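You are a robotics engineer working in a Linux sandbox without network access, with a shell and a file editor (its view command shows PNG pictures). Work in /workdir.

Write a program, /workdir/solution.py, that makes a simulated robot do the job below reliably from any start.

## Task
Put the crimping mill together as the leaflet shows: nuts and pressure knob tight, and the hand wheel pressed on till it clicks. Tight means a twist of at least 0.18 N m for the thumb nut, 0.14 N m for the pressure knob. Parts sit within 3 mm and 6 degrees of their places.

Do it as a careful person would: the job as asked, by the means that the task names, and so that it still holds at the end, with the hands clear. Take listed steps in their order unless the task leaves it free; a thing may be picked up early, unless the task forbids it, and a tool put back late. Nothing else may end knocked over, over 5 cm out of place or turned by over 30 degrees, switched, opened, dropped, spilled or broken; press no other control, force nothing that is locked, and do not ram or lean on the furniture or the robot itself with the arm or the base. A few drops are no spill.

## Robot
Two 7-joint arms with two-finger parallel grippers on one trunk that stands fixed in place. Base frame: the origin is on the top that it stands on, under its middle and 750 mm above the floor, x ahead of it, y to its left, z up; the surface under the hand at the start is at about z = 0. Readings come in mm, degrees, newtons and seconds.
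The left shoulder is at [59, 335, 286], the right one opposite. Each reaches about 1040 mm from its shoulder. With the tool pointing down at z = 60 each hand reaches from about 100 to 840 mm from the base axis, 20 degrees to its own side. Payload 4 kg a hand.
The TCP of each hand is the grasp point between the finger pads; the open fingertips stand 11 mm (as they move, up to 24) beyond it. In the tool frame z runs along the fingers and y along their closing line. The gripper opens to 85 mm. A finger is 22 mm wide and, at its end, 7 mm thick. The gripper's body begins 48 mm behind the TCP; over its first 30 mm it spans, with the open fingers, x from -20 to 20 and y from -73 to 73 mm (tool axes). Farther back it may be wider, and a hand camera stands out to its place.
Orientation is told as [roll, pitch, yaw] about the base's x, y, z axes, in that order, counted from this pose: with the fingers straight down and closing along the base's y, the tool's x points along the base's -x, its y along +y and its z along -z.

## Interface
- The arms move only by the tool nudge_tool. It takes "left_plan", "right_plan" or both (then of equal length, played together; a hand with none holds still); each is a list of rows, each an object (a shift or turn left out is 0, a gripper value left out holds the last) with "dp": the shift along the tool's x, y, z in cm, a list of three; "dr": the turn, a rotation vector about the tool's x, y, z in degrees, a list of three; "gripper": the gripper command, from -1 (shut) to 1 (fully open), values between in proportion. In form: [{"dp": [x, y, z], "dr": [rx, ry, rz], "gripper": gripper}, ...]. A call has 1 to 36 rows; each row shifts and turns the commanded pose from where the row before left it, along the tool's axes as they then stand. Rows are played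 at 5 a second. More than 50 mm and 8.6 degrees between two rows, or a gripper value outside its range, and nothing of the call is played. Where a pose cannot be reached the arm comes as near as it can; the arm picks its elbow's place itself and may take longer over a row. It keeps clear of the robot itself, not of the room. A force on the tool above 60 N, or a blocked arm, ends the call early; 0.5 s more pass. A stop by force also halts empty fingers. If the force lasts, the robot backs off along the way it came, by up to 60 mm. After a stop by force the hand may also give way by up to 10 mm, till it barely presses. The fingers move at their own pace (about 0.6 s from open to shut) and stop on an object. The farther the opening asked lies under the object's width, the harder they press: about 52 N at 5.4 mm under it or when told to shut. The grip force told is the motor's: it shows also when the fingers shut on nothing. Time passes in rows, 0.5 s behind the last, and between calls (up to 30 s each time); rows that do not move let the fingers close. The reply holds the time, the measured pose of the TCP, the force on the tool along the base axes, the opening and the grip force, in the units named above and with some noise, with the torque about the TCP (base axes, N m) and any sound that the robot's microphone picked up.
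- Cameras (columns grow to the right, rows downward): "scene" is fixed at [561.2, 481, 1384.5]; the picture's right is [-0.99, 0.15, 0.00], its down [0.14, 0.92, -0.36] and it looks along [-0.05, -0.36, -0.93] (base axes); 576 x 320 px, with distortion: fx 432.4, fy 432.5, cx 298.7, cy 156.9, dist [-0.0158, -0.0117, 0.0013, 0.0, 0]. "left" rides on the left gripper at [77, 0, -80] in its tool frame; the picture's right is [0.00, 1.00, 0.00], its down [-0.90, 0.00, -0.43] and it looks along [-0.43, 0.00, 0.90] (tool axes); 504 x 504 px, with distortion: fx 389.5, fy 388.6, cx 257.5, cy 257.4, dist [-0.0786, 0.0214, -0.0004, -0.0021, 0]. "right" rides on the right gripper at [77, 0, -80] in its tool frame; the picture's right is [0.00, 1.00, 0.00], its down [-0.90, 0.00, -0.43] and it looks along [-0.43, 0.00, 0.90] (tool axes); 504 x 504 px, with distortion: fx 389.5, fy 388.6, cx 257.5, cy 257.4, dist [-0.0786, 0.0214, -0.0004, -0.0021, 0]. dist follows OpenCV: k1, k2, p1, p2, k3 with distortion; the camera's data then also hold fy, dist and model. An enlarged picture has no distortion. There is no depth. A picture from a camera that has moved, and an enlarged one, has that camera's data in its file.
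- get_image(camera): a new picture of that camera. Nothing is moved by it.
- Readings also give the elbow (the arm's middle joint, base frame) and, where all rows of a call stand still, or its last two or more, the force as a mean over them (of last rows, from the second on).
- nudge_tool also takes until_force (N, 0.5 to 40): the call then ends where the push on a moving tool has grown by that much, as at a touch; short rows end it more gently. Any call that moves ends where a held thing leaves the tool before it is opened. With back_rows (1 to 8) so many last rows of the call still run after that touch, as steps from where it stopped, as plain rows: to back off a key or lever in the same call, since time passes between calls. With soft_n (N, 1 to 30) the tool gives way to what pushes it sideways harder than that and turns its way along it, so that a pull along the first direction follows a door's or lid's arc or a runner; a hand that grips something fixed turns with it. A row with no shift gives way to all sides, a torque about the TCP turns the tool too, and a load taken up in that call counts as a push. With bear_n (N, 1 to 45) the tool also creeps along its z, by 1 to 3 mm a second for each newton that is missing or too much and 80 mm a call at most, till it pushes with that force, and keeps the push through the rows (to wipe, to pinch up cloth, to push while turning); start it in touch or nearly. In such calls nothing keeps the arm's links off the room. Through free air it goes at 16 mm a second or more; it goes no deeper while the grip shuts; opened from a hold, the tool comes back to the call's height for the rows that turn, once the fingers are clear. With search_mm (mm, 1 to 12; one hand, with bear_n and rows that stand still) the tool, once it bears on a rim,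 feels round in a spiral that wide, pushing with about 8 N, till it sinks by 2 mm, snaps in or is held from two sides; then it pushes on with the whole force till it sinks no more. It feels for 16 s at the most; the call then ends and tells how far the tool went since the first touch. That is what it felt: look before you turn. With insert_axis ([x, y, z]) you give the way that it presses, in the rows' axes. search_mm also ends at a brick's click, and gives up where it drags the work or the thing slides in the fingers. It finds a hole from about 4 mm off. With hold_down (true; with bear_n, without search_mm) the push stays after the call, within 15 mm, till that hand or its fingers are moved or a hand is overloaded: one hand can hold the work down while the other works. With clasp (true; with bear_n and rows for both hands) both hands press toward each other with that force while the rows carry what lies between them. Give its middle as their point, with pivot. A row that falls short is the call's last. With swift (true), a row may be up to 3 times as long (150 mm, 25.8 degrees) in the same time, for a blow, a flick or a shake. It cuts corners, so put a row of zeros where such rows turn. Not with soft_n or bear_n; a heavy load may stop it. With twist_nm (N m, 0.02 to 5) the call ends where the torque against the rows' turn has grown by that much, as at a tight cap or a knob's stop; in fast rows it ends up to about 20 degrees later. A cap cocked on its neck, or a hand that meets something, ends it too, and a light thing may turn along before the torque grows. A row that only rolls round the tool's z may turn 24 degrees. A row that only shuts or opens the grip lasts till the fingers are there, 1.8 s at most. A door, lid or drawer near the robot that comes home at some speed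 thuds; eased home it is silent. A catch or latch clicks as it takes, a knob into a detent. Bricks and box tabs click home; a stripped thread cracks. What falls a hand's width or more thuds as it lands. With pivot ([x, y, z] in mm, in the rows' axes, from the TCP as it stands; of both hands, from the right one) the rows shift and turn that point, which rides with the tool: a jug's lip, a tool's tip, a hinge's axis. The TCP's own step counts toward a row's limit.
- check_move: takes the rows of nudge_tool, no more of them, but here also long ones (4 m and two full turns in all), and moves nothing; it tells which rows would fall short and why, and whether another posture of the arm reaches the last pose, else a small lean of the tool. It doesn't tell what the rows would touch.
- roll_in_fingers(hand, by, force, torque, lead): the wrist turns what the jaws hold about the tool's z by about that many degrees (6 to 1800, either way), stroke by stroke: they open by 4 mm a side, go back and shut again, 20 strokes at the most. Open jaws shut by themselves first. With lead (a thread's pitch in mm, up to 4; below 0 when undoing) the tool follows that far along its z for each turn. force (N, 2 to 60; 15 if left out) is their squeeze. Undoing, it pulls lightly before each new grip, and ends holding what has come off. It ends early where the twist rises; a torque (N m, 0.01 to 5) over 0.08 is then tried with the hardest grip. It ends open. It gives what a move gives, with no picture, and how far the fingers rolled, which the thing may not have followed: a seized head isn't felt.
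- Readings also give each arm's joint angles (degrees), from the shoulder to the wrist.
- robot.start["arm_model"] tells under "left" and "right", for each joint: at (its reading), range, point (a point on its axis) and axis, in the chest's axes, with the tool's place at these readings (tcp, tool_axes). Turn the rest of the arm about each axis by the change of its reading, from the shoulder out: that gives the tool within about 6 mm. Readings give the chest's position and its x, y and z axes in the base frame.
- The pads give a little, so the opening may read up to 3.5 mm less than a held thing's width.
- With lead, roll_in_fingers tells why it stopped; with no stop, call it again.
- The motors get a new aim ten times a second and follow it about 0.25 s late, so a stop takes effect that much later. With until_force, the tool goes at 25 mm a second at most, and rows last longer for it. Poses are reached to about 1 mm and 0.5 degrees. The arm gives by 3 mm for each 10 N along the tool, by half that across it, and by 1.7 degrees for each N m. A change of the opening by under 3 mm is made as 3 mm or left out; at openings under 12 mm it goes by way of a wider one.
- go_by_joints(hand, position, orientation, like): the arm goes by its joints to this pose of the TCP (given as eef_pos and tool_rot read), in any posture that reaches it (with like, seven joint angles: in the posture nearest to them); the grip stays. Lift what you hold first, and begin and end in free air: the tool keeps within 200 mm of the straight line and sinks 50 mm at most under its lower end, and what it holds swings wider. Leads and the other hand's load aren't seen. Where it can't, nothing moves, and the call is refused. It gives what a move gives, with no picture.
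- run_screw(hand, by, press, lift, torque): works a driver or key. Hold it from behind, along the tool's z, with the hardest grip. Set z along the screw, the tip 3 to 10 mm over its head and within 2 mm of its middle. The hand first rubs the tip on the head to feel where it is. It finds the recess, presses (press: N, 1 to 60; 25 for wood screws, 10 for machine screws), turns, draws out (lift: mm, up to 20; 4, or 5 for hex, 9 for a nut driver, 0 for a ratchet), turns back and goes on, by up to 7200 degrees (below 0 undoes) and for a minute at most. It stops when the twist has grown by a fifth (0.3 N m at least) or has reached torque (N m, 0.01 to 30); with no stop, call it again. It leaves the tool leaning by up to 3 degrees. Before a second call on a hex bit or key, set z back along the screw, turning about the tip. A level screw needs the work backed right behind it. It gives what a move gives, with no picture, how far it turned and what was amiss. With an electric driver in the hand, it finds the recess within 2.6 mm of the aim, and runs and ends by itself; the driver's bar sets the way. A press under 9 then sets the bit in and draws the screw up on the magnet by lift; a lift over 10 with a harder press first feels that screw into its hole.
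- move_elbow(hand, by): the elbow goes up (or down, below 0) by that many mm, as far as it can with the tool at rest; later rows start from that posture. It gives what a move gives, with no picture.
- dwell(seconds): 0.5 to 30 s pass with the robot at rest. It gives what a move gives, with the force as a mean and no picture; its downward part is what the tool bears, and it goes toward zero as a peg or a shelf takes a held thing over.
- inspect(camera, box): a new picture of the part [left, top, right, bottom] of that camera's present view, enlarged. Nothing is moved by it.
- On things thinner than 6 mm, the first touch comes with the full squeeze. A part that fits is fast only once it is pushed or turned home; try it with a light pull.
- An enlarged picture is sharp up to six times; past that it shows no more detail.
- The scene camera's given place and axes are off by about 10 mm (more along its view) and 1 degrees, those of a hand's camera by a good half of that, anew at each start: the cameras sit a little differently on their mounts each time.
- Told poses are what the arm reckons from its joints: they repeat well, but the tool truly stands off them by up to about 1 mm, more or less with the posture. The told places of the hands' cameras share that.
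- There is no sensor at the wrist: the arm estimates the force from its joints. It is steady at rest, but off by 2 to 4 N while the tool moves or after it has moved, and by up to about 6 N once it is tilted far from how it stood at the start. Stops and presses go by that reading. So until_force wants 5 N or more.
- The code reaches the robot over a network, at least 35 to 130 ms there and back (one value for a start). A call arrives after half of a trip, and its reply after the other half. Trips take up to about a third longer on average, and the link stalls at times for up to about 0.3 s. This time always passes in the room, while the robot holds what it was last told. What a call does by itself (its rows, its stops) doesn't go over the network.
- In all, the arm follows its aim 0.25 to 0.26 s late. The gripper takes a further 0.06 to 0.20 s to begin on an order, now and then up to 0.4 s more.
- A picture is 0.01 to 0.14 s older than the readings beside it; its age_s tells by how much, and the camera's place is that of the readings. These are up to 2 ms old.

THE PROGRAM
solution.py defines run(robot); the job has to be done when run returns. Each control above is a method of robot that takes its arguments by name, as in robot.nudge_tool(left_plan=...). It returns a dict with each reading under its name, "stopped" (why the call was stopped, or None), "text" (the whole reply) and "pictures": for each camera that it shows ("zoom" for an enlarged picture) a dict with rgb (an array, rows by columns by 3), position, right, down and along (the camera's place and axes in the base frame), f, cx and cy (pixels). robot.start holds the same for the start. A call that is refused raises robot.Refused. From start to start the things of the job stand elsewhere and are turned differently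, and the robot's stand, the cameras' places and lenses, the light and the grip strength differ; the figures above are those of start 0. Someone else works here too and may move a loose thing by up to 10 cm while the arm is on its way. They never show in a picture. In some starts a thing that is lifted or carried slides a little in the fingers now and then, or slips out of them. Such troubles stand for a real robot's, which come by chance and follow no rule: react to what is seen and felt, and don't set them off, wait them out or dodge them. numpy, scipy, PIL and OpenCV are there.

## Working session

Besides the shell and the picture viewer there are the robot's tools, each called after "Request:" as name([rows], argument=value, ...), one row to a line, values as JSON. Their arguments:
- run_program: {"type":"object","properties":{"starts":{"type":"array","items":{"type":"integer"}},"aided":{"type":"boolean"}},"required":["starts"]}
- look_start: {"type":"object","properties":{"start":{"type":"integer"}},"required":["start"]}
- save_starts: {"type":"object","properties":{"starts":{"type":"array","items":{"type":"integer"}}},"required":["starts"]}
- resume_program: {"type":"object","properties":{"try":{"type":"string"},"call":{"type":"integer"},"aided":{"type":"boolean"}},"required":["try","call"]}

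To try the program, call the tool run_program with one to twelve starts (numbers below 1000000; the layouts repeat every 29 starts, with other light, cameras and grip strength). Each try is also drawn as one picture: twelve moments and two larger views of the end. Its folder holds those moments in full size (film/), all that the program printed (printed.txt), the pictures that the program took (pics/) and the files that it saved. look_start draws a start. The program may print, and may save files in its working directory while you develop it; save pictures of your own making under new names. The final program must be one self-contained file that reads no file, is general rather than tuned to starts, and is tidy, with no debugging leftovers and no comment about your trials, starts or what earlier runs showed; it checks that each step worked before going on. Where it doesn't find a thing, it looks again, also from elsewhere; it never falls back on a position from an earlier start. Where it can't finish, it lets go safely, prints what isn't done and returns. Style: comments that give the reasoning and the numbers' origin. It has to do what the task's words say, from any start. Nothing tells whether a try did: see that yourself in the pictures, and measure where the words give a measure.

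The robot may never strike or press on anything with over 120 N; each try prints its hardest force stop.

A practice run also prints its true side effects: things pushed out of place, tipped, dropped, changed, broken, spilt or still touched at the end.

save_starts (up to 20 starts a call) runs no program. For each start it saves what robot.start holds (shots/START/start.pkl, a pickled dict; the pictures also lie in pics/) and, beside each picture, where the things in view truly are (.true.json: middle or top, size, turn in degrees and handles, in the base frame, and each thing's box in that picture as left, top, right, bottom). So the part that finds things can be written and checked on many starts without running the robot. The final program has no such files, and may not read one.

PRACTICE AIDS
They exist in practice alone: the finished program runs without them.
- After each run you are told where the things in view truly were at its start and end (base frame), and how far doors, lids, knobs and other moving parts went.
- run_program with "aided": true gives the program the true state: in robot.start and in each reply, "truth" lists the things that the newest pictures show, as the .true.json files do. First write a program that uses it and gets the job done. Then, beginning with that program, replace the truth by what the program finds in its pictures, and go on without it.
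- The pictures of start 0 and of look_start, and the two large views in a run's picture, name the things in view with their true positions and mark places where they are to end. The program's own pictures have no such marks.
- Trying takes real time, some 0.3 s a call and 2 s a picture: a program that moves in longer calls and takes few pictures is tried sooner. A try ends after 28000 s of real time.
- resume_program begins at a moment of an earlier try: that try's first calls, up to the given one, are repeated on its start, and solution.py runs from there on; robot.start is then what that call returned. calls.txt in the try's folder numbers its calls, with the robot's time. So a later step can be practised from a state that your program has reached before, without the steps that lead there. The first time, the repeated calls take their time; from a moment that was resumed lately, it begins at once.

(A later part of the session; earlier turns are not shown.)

```bash
cd /workdir; cat > solution.py <<'EOF'
import numpy as np
def run(robot):
    print([m for m in dir(robot) if not m.startswith('_')])
    r=robot.go_by_joints(hand='right',position=[360,-100,330],orientation=[0,0,170])
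    print(r['text'])
    r=robot.get_image(camera='right')
    print(r['text'], {k:(v if k!='pictures' else list(v)) for k,v in r.items() if k!='text'})
    for i in range(3):
        for j in range(3):
            r=robot.inspect(camera='right',box=[j*160,i*160,j*160+184,i*160+184])
    print(r['text'], {k:(v if k!='rgb' else v.shape) for k,v in r['pictures']['zoom'].items()})
EOF
```

```text
(no output)
```

Request:
run_program(starts=[3])

```text
start 3: the program ran to its end; ended at 11 s after 11 calls; force stops 0; side effects: none; picture: runs/003_start3/film.png
truly, at the start (base frame, mm): mill frame middle [544.0, -120.0, 55.0], turned -112.0 degrees; low bearing middle [591.0, -352.0, 11.0], turned -83.0 degrees; low bearing middle [677.0, -401.0, 11.0], turned 3.0 degrees; middle bearing middle [374.0, -333.0, 14.0], turned -102.0 degrees; middle bearing middle [640.0, -351.0, 19.0], turned -86.0 degrees; top bearing middle [648.0, -520.0, 14.0], turned -4.0 degrees; top bearing middle [568.0, -435.0, 14.0], turned 99.0 degrees; lower roller middle [496.0, -372.0, 25.0], turned 168.0 degrees; upper roller middle [428.0, -369.0, 25.0], turned 168.0 degrees; pressure bar middle [490.0, 147.0, 18.0], turned 89.0 degrees; top yoke middle [415.0, 149.0, 18.0], turned 89.0 degrees; feed table middle [565.0, 141.0, 25.0], turned 89.0 degrees; delivery table middle [633.0, 140.0, 25.0], turned 89.0 degrees; paper guide middle [697.0, -446.0, 10.0], turned -31.0 degrees; paper guide middle [471.0, -267.0, 15.0], turned -165.0 degrees; thumb nut middle [625.0, 302.0, 13.0], turned -153.0 degrees
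truly, at the end (base frame, mm): mill frame middle [544.0, -120.0, 55.0], turned -112.0 degrees; low bearing middle [591.0, -352.0, 11.0], turned -83.0 degrees; low bearing middle [677.0, -401.0, 11.0], turned 3.0 degrees; middle bearing middle [374.0, -333.0, 14.0], turned -102.0 degrees; middle bearing middle [640.0, -351.0, 19.0], turned -86.0 degrees; top bearing middle [648.0, -520.0, 14.0], turned -4.0 degrees; top bearing middle [568.0, -435.0, 14.0], turned 99.0 degrees; lower roller middle [496.0, -372.0, 25.0], turned 168.0 degrees; upper roller middle [428.0, -369.0, 25.0], turned 168.0 degrees; pressure bar middle [490.0, 147.0, 18.0], turned 89.0 degrees; top yoke middle [415.0, 149.0, 18.0], turned 89.0 degrees; feed table middle [565.0, 141.0, 25.0], turned 89.0 degrees; delivery table middle [633.0, 140.0, 25.0], turned 89.0 degrees; paper guide middle [697.0, -446.0, 10.0], turned -31.0 degrees; paper guide middle [471.0, -267.0, 15.0], turned -165.0 degrees; thumb nut middle [625.0, 302.0, 13.0], turned -153.0 degrees
['Refused', 'start']
time_s: 9.6
left_eef_pos: [437.9, 139.7, 252.3]
left_tool_rot: [0.1, 0.1, -0.2]
left_wrist_force: [0.0, -0.2, 0.2]
left_moment: [0.0, -0.04, 0.01]
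left_width: 85.3
left_grip_force: 0.0
left_joint angles: [-0.4, 23.2, -38.4, 93.4, 15.2, 68.9, 138.9]
left_elbow: [221.9, 338.1, 673.9]
right_eef_pos: [360.5, -99.7, 330.5]
right_tool_rot: [0.1, -0.1, 170.1]
right_wrist_force: [1.6, -1.7, -0.6]
right_moment: [0.54, 0.28, -0.06]
right_width: 85.3
right_grip_force: 0.1
right_joint angles: [51.1, 9.6, 16.7, 91.9, -2.8, 79.1, -44.0]
right_elbow: [109.0, -278.0, 700.1]
chest position: [-0.1, 0.1, 285.8]
chest axes: [[1.0, 0.0, 0.0], [0.0, 1.0, 0.0], [0.0, 0.0, 1.0]]
taken {'stopped': None, 'taken': '', 'pictures': ['right']}
2.53 times; it has an f, cx and cy of its own {'position': array([ 436.6, -112. ,  409.9]), 'right': array([-0.1722, -0.985 ,  0.0025]), 'down': array([-0.888 ,  0.1564,  0.4325]), 'along': array([-0.4265,  0.0723, -0.9016]), 'f': 985.1, 'cx': -159.1, 'cy': -159.4, 'age_s': 0.044, 'rgb': (504, 504, 3)}
```

```bash
cd /workdir; ls -R runs/003_start3; cat runs/003_start3/calls.txt; cat runs/003_start3/pics/*zoom.json | head -c 1500
```

```text
runs/003_start3:
calls.txt
film
film.png
pics
printed.txt
solution.py

runs/003_start3/film:
00_0s.png
01_0s.png
02_0s.png
03_10s.png
04_10s.png
05_10s.png
06_10s.png
07_10s.png
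08_10s.png
09_11s.png
10_11s.png
11_11s.png

runs/003_start3/pics:
000_left.json
000_left.png
000_right.json
000_right.png
000_scene.json
000_scene.png
003_right.json
003_right.png
004_zoom.json
004_zoom.png
005_zoom.json
005_zoom.png
006_zoom.json
006_zoom.png
007_zoom.json
007_zoom.png
008_zoom.json
008_zoom.png
009_zoom.json
009_zoom.png
010_zoom.json
010_zoom.png
011_zoom.json
011_zoom.png
012_zoom.json
012_zoom.png
1 9.6 s go_by_joints
2 9.7 s get_image
3 9.8 s inspect
4 9.9 s inspect
5 10.0 s inspect
6 10.1 s inspect
7 10.2 s inspect
8 10.2 s inspect
9 10.3 s inspect
10 10.4 s inspect
11 10.5 s inspect
{"position": [436.6, -112.0, 409.9], "right": [-0.1723, -0.985, 0.0023], "down": [-0.888, 0.1564, 0.4324], "along": [-0.4263, 0.0725, -0.9016], "f": 989.8, "cx": 689.9, "cy": 691.6, "age_s": 0.023}{"position": [436.6, -112.0, 409.9], "right": [-0.1723, -0.985, 0.0023], "down": [-0.888, 0.1564, 0.4324], "along": [-0.4264, 0.0725, -0.9016], "f": 1013.7, "cx": 265.4, "cy": 695.9, "age_s": 0.036}{"position": [436.6, -112.0, 409.9], "right": [-0.1722, -0.985, 0.0024], "down": [-0.888, 0.1564, 0.4324], "along": [-0.4264, 0.0724, -0.9016], "f": 984.2, "cx": -159.0, "cy": 690.6, "age_s": 0.036}{"position": [436.6, -112.0, 409.9], "right": [-0.1722, -0.985, 0.0024], "down": [-0.888, 0.1564, 0.4325], "along": [-0.4264, 0.0723, -0.9016], "f": 1021.9, "cx": 697.0, "cy": 266.4, "age_s": 0.049}{"position": [436.6, -112.0, 409.9], "right": [-0.1722, -0.985, 0.0025], "down": [-0.888, 0.1564, 0.4325], "along": [-0.4264, 0.0723, -0.9016], "f": 1054.7, "cx": 266.6, "cy": 266.7, "age_s": 0.039}{"position": [436.6, -112.0, 409.8], "right": [-0.1722, -0.985, 0.0025], "down": [-0.888, 0.1564, 0.4325], "along": [-0.4264, 0.0723, -0.9016], "f": 1014.1, "cx": -163.3, "cy": 266.4, "age_s": 0.018}{"position":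 [436.6, -112.0, 409.8], "right": [-0.1722, -0.985, 0.0025], "down": [-0.888, 0.1564, 0.4325], "along": [-0.4264, 0.0723, -0.9016], "f": 992.0, "cx": 690.8, "cy": -160.7, "age_s": 0.031}{"position": [436.6, -112.0, 409.9], "right": [-0.1722, -0.985, 0.0025], "down": [-0.888, 0.1564, 0.4325], "along"
```

View /workdir/runs/003_start3/film.png

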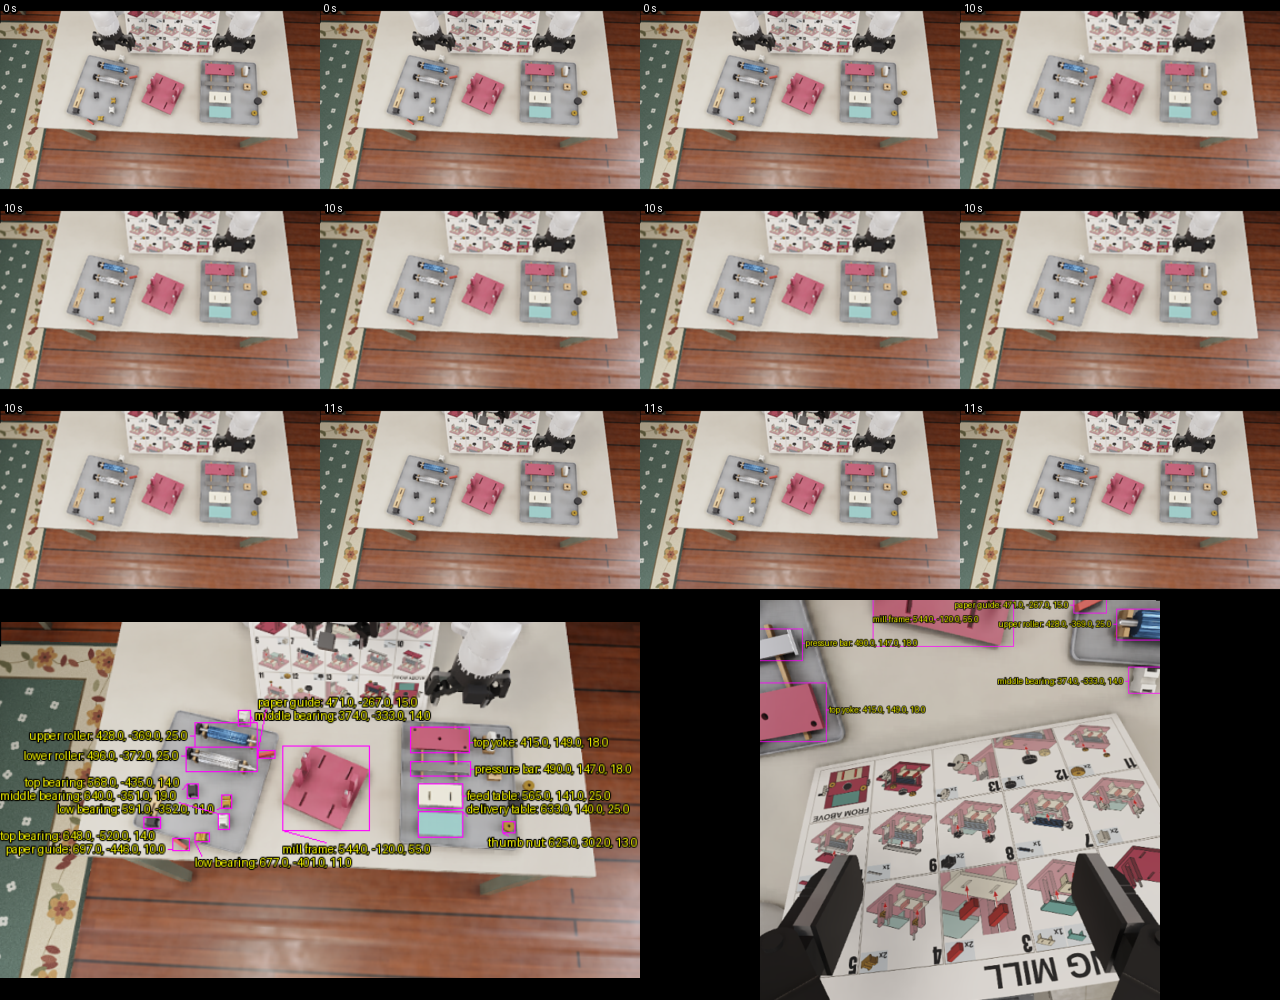

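```bash
cd /workdir; cat > solution.py <<'EOF'
import numpy as np
def run(robot):
    r=robot.go_by_joints(hand='left',position=[450,350,350],orientation=[0,0,0])
    r=robot.go_by_joints(hand='right',position=[470,-100,330],orientation=[0,-32,180])
    print(r['text'])
    r=robot.get_image(camera='right')
    for i in range(4):
        for j in range(6):
            r=robot.inspect(camera='right',box=[j*80,i*80+20,j*80+100,i*80+120])
EOF
```

```text
(no output)
```

Request:
run_program(starts=[3])

```text
start 3: the program crashed; ended at 4 s after 2 calls; force stops 0; side effects: none; picture: runs/004_start3/film.png
truly, at the start (base frame, mm): mill frame middle [544.0, -120.0, 55.0], turned -112.0 degrees; low bearing middle [591.0, -352.0, 11.0], turned -83.0 degrees; low bearing middle [677.0, -401.0, 11.0], turned 3.0 degrees; middle bearing middle [374.0, -333.0, 14.0], turned -102.0 degrees; middle bearing middle [640.0, -351.0, 19.0], turned -86.0 degrees; top bearing middle [648.0, -520.0, 14.0], turned -4.0 degrees; top bearing middle [568.0, -435.0, 14.0], turned 99.0 degrees; lower roller middle [496.0, -372.0, 25.0], turned 168.0 degrees; upper roller middle [428.0, -369.0, 25.0], turned 168.0 degrees; pressure bar middle [490.0, 147.0, 18.0], turned 89.0 degrees; top yoke middle [415.0, 149.0, 18.0], turned 89.0 degrees; feed table middle [565.0, 141.0, 25.0], turned 89.0 degrees; delivery table middle [633.0, 140.0, 25.0], turned 89.0 degrees; paper guide middle [697.0, -446.0, 10.0], turned -31.0 degrees; paper guide middle [471.0, -267.0, 15.0], turned -165.0 degrees; thumb nut middle [625.0, 302.0, 13.0], turned -153.0 degrees
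truly, at the end (base frame, mm): mill frame middle [544.0, -120.0, 55.0], turned -112.0 degrees; low bearing middle [591.0, -352.0, 11.0], turned -83.0 degrees; low bearing middle [677.0, -401.0, 11.0], turned 3.0 degrees; middle bearing middle [374.0, -333.0, 14.0], turned -102.0 degrees; middle bearing middle [640.0, -351.0, 19.0], turned -86.0 degrees; top bearing middle [648.0, -520.0, 14.0], turned -4.0 degrees; top bearing middle [568.0, -435.0, 14.0], turned 99.0 degrees; lower roller middle [496.0, -372.0, 25.0], turned 168.0 degrees; upper roller middle [428.0, -369.0, 25.0], turned 168.0 degrees; pressure bar middle [490.0, 147.0, 18.0], turned 89.0 degrees; top yoke middle [415.0, 149.0, 18.0], turned 89.0 degrees; feed table middle [565.0, 141.0, 25.0], turned 89.0 degrees; delivery table middle [633.0, 140.0, 25.0], turned 89.0 degrees; paper guide middle [697.0, -446.0, 10.0], turned -31.0 degrees; paper guide middle [471.0, -267.0, 15.0], turned -165.0 degrees; thumb nut middle [625.0, 302.0, 13.0], turned -153.0 degrees
Traceback (most recent call last):
  File "solution.py", line 4, in run
    r=robot.go_by_joints(hand='right',position=[470,-100,330],orientation=[0,-32,180])
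Refused: it found no way there; nothing moved
```

```bash
cd /workdir; cat > solution.py <<'EOF'
import numpy as np
def run(robot):
    r=robot.go_by_joints(hand='left',position=[450,350,350],orientation=[0,0,0])
    r=robot.go_by_joints(hand='right',position=[450,-100,300],orientation=[0,0,170])
    for p,o in (([430,-100,280],[0,-30,175]),([430,-100,280],[0,-20,175]),([400,-100,280],[0,-15,175])):
        try:
            r=robot.go_by_joints(hand='right',position=p,orientation=o); break
        except robot.Refused as e: print(e)
    print(r['text'])
    r=robot.get_image(camera='right')
    for i in range(4):
        for j in range(6):
            r=robot.inspect(camera='right',box=[j*80,i*80+60,j*80+100,i*80+160])
EOF
```

```text
(no output)
```

Request:
run_program(starts=[3])

```text
start 3: the program ran to its end; ended at 17 s after 28 calls; force stops 0; side effects: none; picture: runs/005_start3/film.png
truly, at the start (base frame, mm): mill frame middle [544.0, -120.0, 55.0], turned -112.0 degrees; low bearing middle [591.0, -352.0, 11.0], turned -83.0 degrees; low bearing middle [677.0, -401.0, 11.0], turned 3.0 degrees; middle bearing middle [374.0, -333.0, 14.0], turned -102.0 degrees; middle bearing middle [640.0, -351.0, 19.0], turned -86.0 degrees; top bearing middle [648.0, -520.0, 14.0], turned -4.0 degrees; top bearing middle [568.0, -435.0, 14.0], turned 99.0 degrees; lower roller middle [496.0, -372.0, 25.0], turned 168.0 degrees; upper roller middle [428.0, -369.0, 25.0], turned 168.0 degrees; pressure bar middle [490.0, 147.0, 18.0], turned 89.0 degrees; top yoke middle [415.0, 149.0, 18.0], turned 89.0 degrees; feed table middle [565.0, 141.0, 25.0], turned 89.0 degrees; delivery table middle [633.0, 140.0, 25.0], turned 89.0 degrees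; paper guide middle [697.0, -446.0, 10.0], turned -31.0 degrees; paper guide middle [471.0, -267.0, 15.0], turned -165.0 degrees; thumb nut middle [625.0, 302.0, 13.0], turned -153.0 degrees
truly, at the end (base frame, mm): mill frame middle [544.0, -120.0, 55.0], turned -112.0 degrees; low bearing middle [591.0, -352.0, 11.0], turned -83.0 degrees; low bearing middle [677.0, -401.0, 11.0], turned 3.0 degrees; middle bearing middle [374.0, -333.0, 14.0], turned -102.0 degrees; middle bearing middle [640.0, -351.0, 19.0], turned -86.0 degrees; top bearing middle [648.0, -520.0, 14.0], turned -4.0 degrees; top bearing middle [568.0, -435.0, 14.0], turned 99.0 degrees; lower roller middle [496.0, -372.0, 25.0], turned 168.0 degrees; upper roller middle [428.0, -369.0, 25.0], turned 168.0 degrees; pressure bar middle [490.0, 147.0, 18.0], turned 89.0 degrees; top yoke middle [415.0, 149.0, 18.0], turned 89.0 degrees; feed table middle [565.0, 141.0, 25.0], turned 89.0 degrees; delivery table middle [633.0, 140.0, 25.0], turned 89.0 degrees; paper guide middle [697.0, -446.0, 10.0], turned -31.0 degrees; paper guide middle [471.0, -267.0, 15.0], turned -165.0 degrees; thumb nut middle [625.0, 302.0, 13.0], turned -153.0 degrees
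time_s: 15.1
left_eef_pos: [450.4, 349.9, 349.5]
left_tool_rot: [0.0, 0.1, 0.2]
left_wrist_force: [0.1, -0.2, -1.2]
left_moment: [0.03, 0.02, -0.03]
left_width: 85.3
left_grip_force: 0.1
left_joint angles: [-51.9, 42.5, -99.2, 84.8, 42.6, 100.1, 138.4]
left_elbow: [223.0, 557.8, 599.9]
right_eef_pos: [429.8, -99.8, 279.9]
right_tool_rot: [0.2, -29.7, 174.8]
right_wrist_force: [1.9, -0.5, -0.8]
right_moment: [0.07, 0.33, -0.08]
right_width: 85.3
right_grip_force: 0.0
right_joint angles: [11.9, 40.0, -21.7, 63.9, -3.6, 102.6, -37.0]
right_elbow: [323.9, -280.0, 609.9]
chest position: [-0.1, 0.1, 285.8]
chest axes: [[1.0, 0.0, 0.0], [0.0, 1.0, 0.0], [0.0, 0.0, 1.0]]
```

```bash
cd /workdir; mkdir -p dev; cat > dev/mosaic.py <<'EOF'
import json,glob,cv2,numpy as np,sys
d=sys.argv[1]
F=389.5*5
W=504*5
out=np.zeros((W,W,3),np.uint8)
for f in sorted(glob.glob(d+'/pics/*zoom.json')):
    j=json.load(open(f)); im=cv2.imread(f[:-4]+'png')
    s=F/j['f']
    M=np.array([[s,0,W/2-s*j['cx']],[0,s,W/2-s*j['cy']]])
    w=cv2.warpAffine(im,M,(W,W),flags=cv2.INTER_CUBIC); m=cv2.warpAffine(np.ones(im.shape[:2],np.uint8),M,(W,W),flags=0)
    m=cv2.erode(m,np.ones((5,5)))
    out[m>0]=w[m>0]
cv2.imwrite('/tmp/mos.png',out[::-1,::-1])
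cv2.imwrite('/tmp/mos_s.png',cv2.resize(out[::-1,::-1],None,fx=.5,fy=.5,interpolation=cv2.INTER_AREA))
EOF
python3 dev/mosaic.py runs/005_start3
```

```text
(no output)
```

View /tmp/mos_s.png

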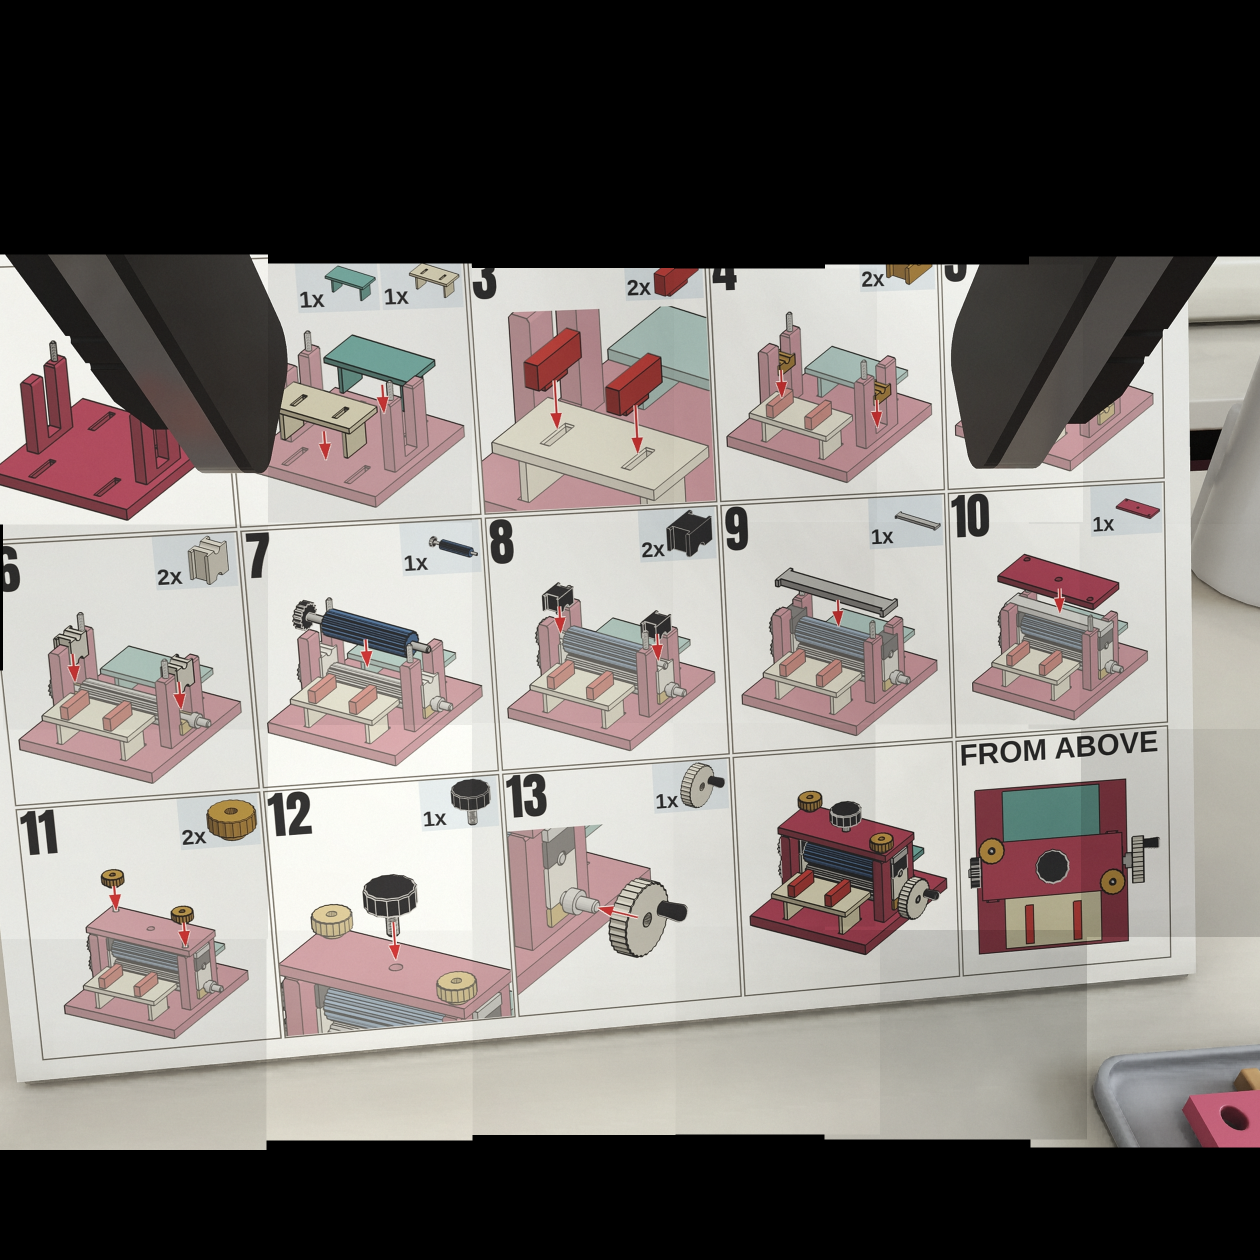

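```bash
cd /workdir; python3 -c "
import cv2
m=cv2.imread('/tmp/mos.png')
cv2.imwrite('/tmp/a.png',m[1420:2120,960:2400])
cv2.imwrite('/tmp/b.png',m[980:1600,0:1480])
cv2.imwrite('/tmp/c.png',m[520:1500,940:2380])
"
```

```text
(no output)
```

View /tmp/a.png

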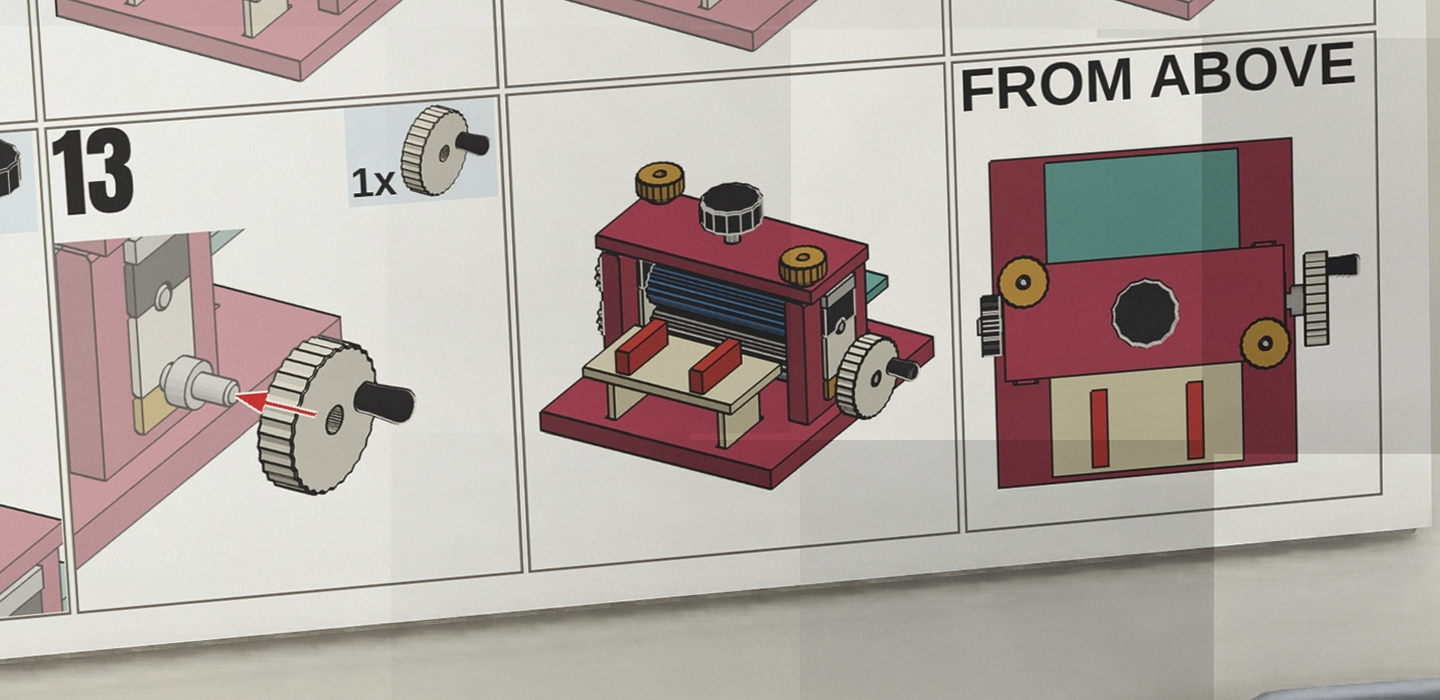

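View /tmp/b.png

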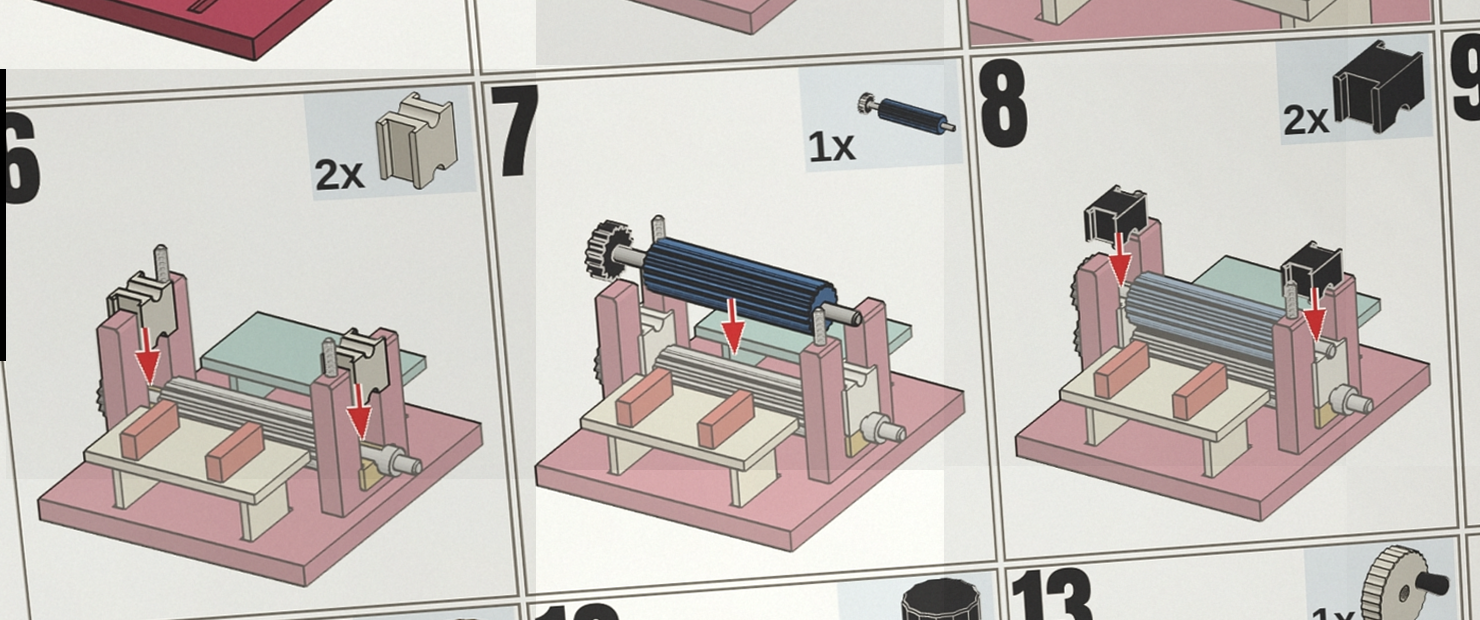

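View /tmp/c.png

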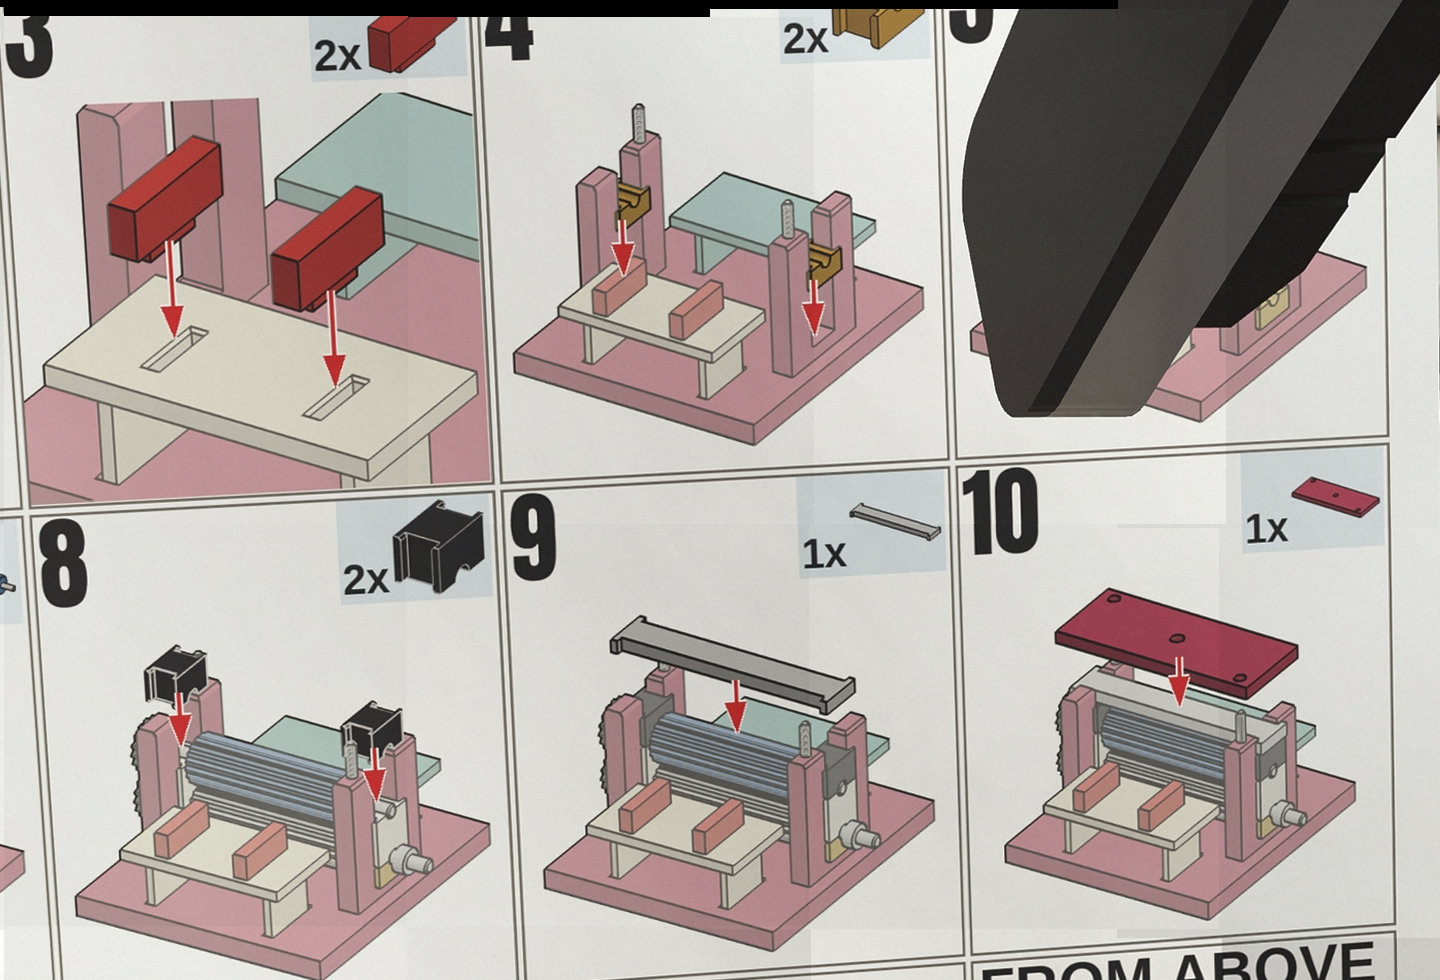

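```bash
cd /workdir; cp /tmp/mos.png dev/leaflet.png
cat > dev/xlib.py <<'EOF'
import numpy as np, time, pickle, cv2
from scipy.spatial.transform import Rotation as Rot
R0=np.diag([-1.,1,-1])
def rpy2R(o): return Rot.from_euler('xyz',o,degrees=True).as_matrix()@R0
def R2rpy(R): return Rot.from_matrix(R@R0).as_euler('xyz',degrees=True)
CAM=np.array([77.,0,-80])
class X:
    def __init__(s,robot):
        s.r=robot; s.st=dict(robot.start); s.log=[]
    def up(s,r):
        for k,v in r.items():
            if k not in('pictures',): s.st[k]=v
        return r
    def pose(s,h): return np.array(s.st[h+'_eef_pos']),rpy2R(s.st[h+'_tool_rot'])
    def rows(s,h,p,R,step=40,turn=8,dyaw=None):
        p0,Ra=s.pose(h); p=np.array(p,float)
        a=R2rpy(Ra); b=R2rpy(R)
        j7=s.st[h+'_joint angles'][6]
        d=(b[2]-a[2]+180)%360-180
        if j7-d>170: d+=360
        elif j7-d<-170: d-=360
        b[2]=a[2]+d
        n=int(max(1,np.ceil(np.linalg.norm(p-p0)/step),np.ceil(np.linalg.norm(b-a)/turn)))
        out=[]; pp,RR=p0,Ra
        for i in range(1,n+1):
            q=p0+(p-p0)*i/n; Q=rpy2R(a+(b-a)*i/n)
            out.append({'dp':(RR.T@(q-pp)/10).tolist(),'dr':Rot.from_matrix(RR.T@Q).as_rotvec(degrees=True).tolist()})
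            pp,RR=q,Q
        return out
    def move(s,h,p,R,grip=None,step=40,turn=8,**kw):
        rows=s.rows(h,p,R,step,turn)
        if grip is not None: rows[0]['gripper']=grip/42.5-1
        for i in range(0,len(rows),36):
            r=s.up(s.r.nudge_tool(**{h+'_plan':rows[i:i+36]},**kw))
        return r
    def grip(s,h,w):
        return s.up(s.r.nudge_tool(**{h+'_plan':[{'gripper':w/42.5-1}]}))
    def aim(s,h,pt,yaw,dist,pitch=0):
        R=rpy2R([0,pitch,yaw]); along=R@np.array([-.43,0,.903])
        return s.move(h,np.array(pt)-along*dist-R@CAM,R)
    def shot(s,h,tag,box=None):
        r=s.r.get_image(camera=h) if box is None else s.r.inspect(camera=h,box=box)
        pic=dict(r['pictures'][h if box is None else 'zoom'])
        pic['tag']=tag; pic['hand']=h
        if h!='scene':
            pic['p'],pic['R']=s.pose(h); pic['w']=s.st[h+'_width']; pic['q']=s.st[h+'_joint angles']
        pic['truth']=r.get('truth')
        s.log.append(pic); return pic
    def save(s):
        pickle.dump(s.log,open('log.pkl','wb'))
EOF
cat > /tmp/main.py <<'EOF'
def run(robot):
    x=X(robot); t=time.time()
    x.move('left',[450,350,300],rpy2R([0,0,60]))
    print(time.time()-t)
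    C=[544,-120,40]
    first=True
    for yaw in (-112+90+45,-112+180,-112+225,-112+270,-112+315,-112+360,-112+405):
        for dist,pitch in ((330,0),):
            r=x.aim('right',C,yaw,dist,pitch)
            if first: print(r['text'],list(r['pictures'])); first=False
            print(yaw,x.st['right_eef_pos'],x.st['right_tool_rot'],x.st['right_joint angles'],r['stopped'],time.time()-t)
            x.shot('right','frame')
            for b in ([110,110,260,260],[250,110,400,260],[110,250,260,400],[250,250,400,400]): x.shot('right','frame',b)
            print(time.time()-t)
    x.save()
EOF
cat dev/xlib.py /tmp/main.py > solution.py
```

```text
(no output)
```

Request:
run_program(starts=[3], aided=true)

```text
start 3: the program ran to its end; ended at 13 s after 43 calls; force stops 0; side effects: none; picture: runs/006_start3/film.png
truly, at the start (base frame, mm): mill frame middle [544.0, -120.0, 55.0], turned -112.0 degrees; low bearing middle [591.0, -352.0, 11.0], turned -83.0 degrees; low bearing middle [677.0, -401.0, 11.0], turned 3.0 degrees; middle bearing middle [374.0, -333.0, 14.0], turned -102.0 degrees; middle bearing middle [640.0, -351.0, 19.0], turned -86.0 degrees; top bearing middle [648.0, -520.0, 14.0], turned -4.0 degrees; top bearing middle [568.0, -435.0, 14.0], turned 99.0 degrees; lower roller middle [496.0, -372.0, 25.0], turned 168.0 degrees; upper roller middle [428.0, -369.0, 25.0], turned 168.0 degrees; pressure bar middle [490.0, 147.0, 18.0], turned 89.0 degrees; top yoke middle [415.0, 149.0, 18.0], turned 89.0 degrees; feed table middle [565.0, 141.0, 25.0], turned 89.0 degrees; delivery table middle [633.0, 140.0, 25.0], turned 89.0 degrees; paper guide middle [697.0, -446.0, 10.0], turned -31.0 degrees; paper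 guide middle [471.0, -267.0, 15.0], turned -165.0 degrees; thumb nut middle [625.0, 302.0, 13.0], turned -153.0 degrees
truly, at the end (base frame, mm): mill frame middle [544.0, -120.0, 55.0], turned -112.0 degrees; low bearing middle [591.0, -352.0, 11.0], turned -83.0 degrees; low bearing middle [677.0, -401.0, 11.0], turned 3.0 degrees; middle bearing middle [374.0, -333.0, 14.0], turned -102.0 degrees; middle bearing middle [640.0, -351.0, 19.0], turned -86.0 degrees; top bearing middle [648.0, -520.0, 14.0], turned -4.0 degrees; top bearing middle [568.0, -435.0, 14.0], turned 99.0 degrees; lower roller middle [496.0, -372.0, 25.0], turned 168.0 degrees; upper roller middle [428.0, -369.0, 25.0], turned 168.0 degrees; pressure bar middle [490.0, 147.0, 18.0], turned 89.0 degrees; top yoke middle [415.0, 149.0, 18.0], turned 89.0 degrees; feed table middle [565.0, 141.0, 25.0], turned 89.0 degrees; delivery table middle [633.0, 140.0, 25.0], turned 89.0 degrees; paper guide middle [697.0, -446.0, 10.0], turned -31.0 degrees; paper guide middle [471.0, -267.0, 15.0], turned -165.0 degrees; thumb nut middle [625.0, 302.0, 13.0], turned -153.0 degrees
2.3185617923736572
time_s: 4.4
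left_eef_pos: [450.0, 350.1, 299.7]
left_tool_rot: [-0.3, 0.1, 59.9]
left_wrist_force: [-0.7, 0.1, -1.1]
left_moment: [-0.09, -0.27, 0.15]
left_width: 85.3
left_grip_force: 0.1
left_joint angles: [-20.8, 13.4, -22.1, 93.7, 5.0, 73.7, 118.0]
left_elbow: [146.9, 369.0, 695.9]
right_eef_pos: [484.0, -144.9, 257.8]
right_tool_rot: [0.0, 0.2, 22.9]
right_wrist_force: [1.3, -1.7, -0.8]
right_moment: [0.4, 0.36, -0.03]
right_width: 85.3
right_grip_force: 0.1
right_joint angles: [-16.5, 46.6, -80.4, 84.4, 45.7, 87.1, 140.1]
right_elbow: [346.1, -425.9, 580.2]
right joints allow a turn about the tool's z of: [360.0, -50.0]
chest position: [-0.1, 0.1, 285.8]
chest axes: [[1.0, 0.0001, 0.0], [-0.0001, 1.0, 0.0], [0.0, 0.0, 1.0]] []
23 [484.0, -144.9, 257.8] [0.0, 0.2, 22.9] [-16.5, 46.6, -80.4, 84.4, 45.7, 87.1, 140.1] None 3.517857789993286
5.926140308380127
68 [520.6, -180.5, 258.3] [0.3, -0.5, 68.3] [-15.6, 71.5, -114.4, 80.4, 73.8, 115.5, 175.7] None 7.50589656829834
9.722389936447144
113 [520.4, -180.1, 258.2] [0.1, -0.2, 68.7] [-14.8, 72.6, -116.0, 80.4, 75.2, 117.3, 175.4] None 10.405590772628784
12.44322919845581
158 [519.9, -179.5, 257.8] [-0.4, -0.4, 69.2] [-14.9, 72.6, -116.0, 81.1, 75.3, 117.0, 175.5] None 13.123343467712402
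15.090567827224731
203 [518.8, -178.6, 256.9] [-0.3, -0.4, 69.2] [-14.9, 72.6, -116.0, 81.3, 75.3, 116.9, 175.2] None 15.746232986450195
17.705971717834473
248 [517.6, -178.8, 256.7] [-0.3, -0.4, 69.7] [-14.9, 72.6, -116.0, 81.6, 75.2, 116.9, 175.5] None 18.447577953338623
20.404974222183228
293 [516.6, -177.9, 256.3] [-0.6, -0.5, 70.1] [-14.7, 73.2, -116.9, 82.1, 75.9, 117.5, 175.2] None 20.94946527481079
22.675313472747803
```

```bash
cd /workdir; python3 - <<'EOF'
s=open('dev/xlib.py').read()
s=s.replace("""        j7=s.st[h+'_joint angles'][6]
        d=(b[2]-a[2]+180)%360-180
        if j7-d>170: d+=360
        elif j7-d<-170: d-=360
""","""        j7=s.st[h+'_joint angles'][6]; sg=1 if h=='right' else -1
        az=lambda q:np.degrees(np.arctan2(q[1]+335*sg,q[0]-59))
        d=(b[2]-a[2]+180)%360-180
        j=j7+sg*(d-az(p)+az(p0))
        if j>178: d-=360*sg
        elif j<-178: d+=360*sg
""")
open('dev/xlib.py','w').write(s)
EOF
cat > /tmp/main.py <<'EOF'
def run(robot):
    x=X(robot); t=time.time()
    x.move('left',[450,400,300],rpy2R([0,0,90]))
    C=[544,-120,40]
    for yaw in (338,293,248,203,158,113,68):
        r=x.aim('right',C,yaw,330,0)
        print(yaw,x.st['right_eef_pos'],x.st['right_tool_rot'],x.st['right_joint angles'],r['stopped'],time.time()-t)
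        x.shot('right','frame')
        for b in ([110,110,260,260],[250,110,400,260],[110,250,260,400],[250,250,400,400]): x.shot('right','frame',b)
    for tag,c,y0,d,b in (('low',[591,-352,11],-83,190,45),('mid',[640,-351,19],-86,190,50),('top',[568,-435,14],99-180,190,45),('guide',[471,-267,15],-165+90,190,55),('lower',[496,-372,25],168+90-360,280,140),('upper',[428,-369,25],168+90-360,280,130)):
        for yaw,pitch in ((y0,0),(y0-45,-20),(y0-90,-20),(y0-180,25)):
            r=x.aim('right',c,yaw,d,pitch)
            x.shot('right',tag,[257-b,257-b,257+b,257+b])
    x.move('right',[450,-400,300],rpy2R([0,0,-90]))
    for tag,c,y0,d,b in (('bar',[490,147,18],180,260,125),('yoke',[415,149,18],180,260,125),('feed',[565,141,25],180,260,100),('deliv',[633,140,25],180,260,100),('nut',[625,302,13],180,190,45),('knob',[575,320,20],180,220,70),('wheel',[425,262,30],180,240,80),('holder',[505,275,12],180,220,70)):
        for yaw,pitch in ((y0,25),(y0-45,-20),(y0-90,-20),(y0+90,-20)):
            r=x.aim('left',c,yaw,d,pitch)
            pic=x.shot('left',tag,[257-b,257-b,257+b,257+b])
        if tag in('knob','wheel'): print(pic['truth'])
    x.save()
EOF
cat dev/xlib.py /tmp/main.py > solution.py
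```

```text
(no output)
```

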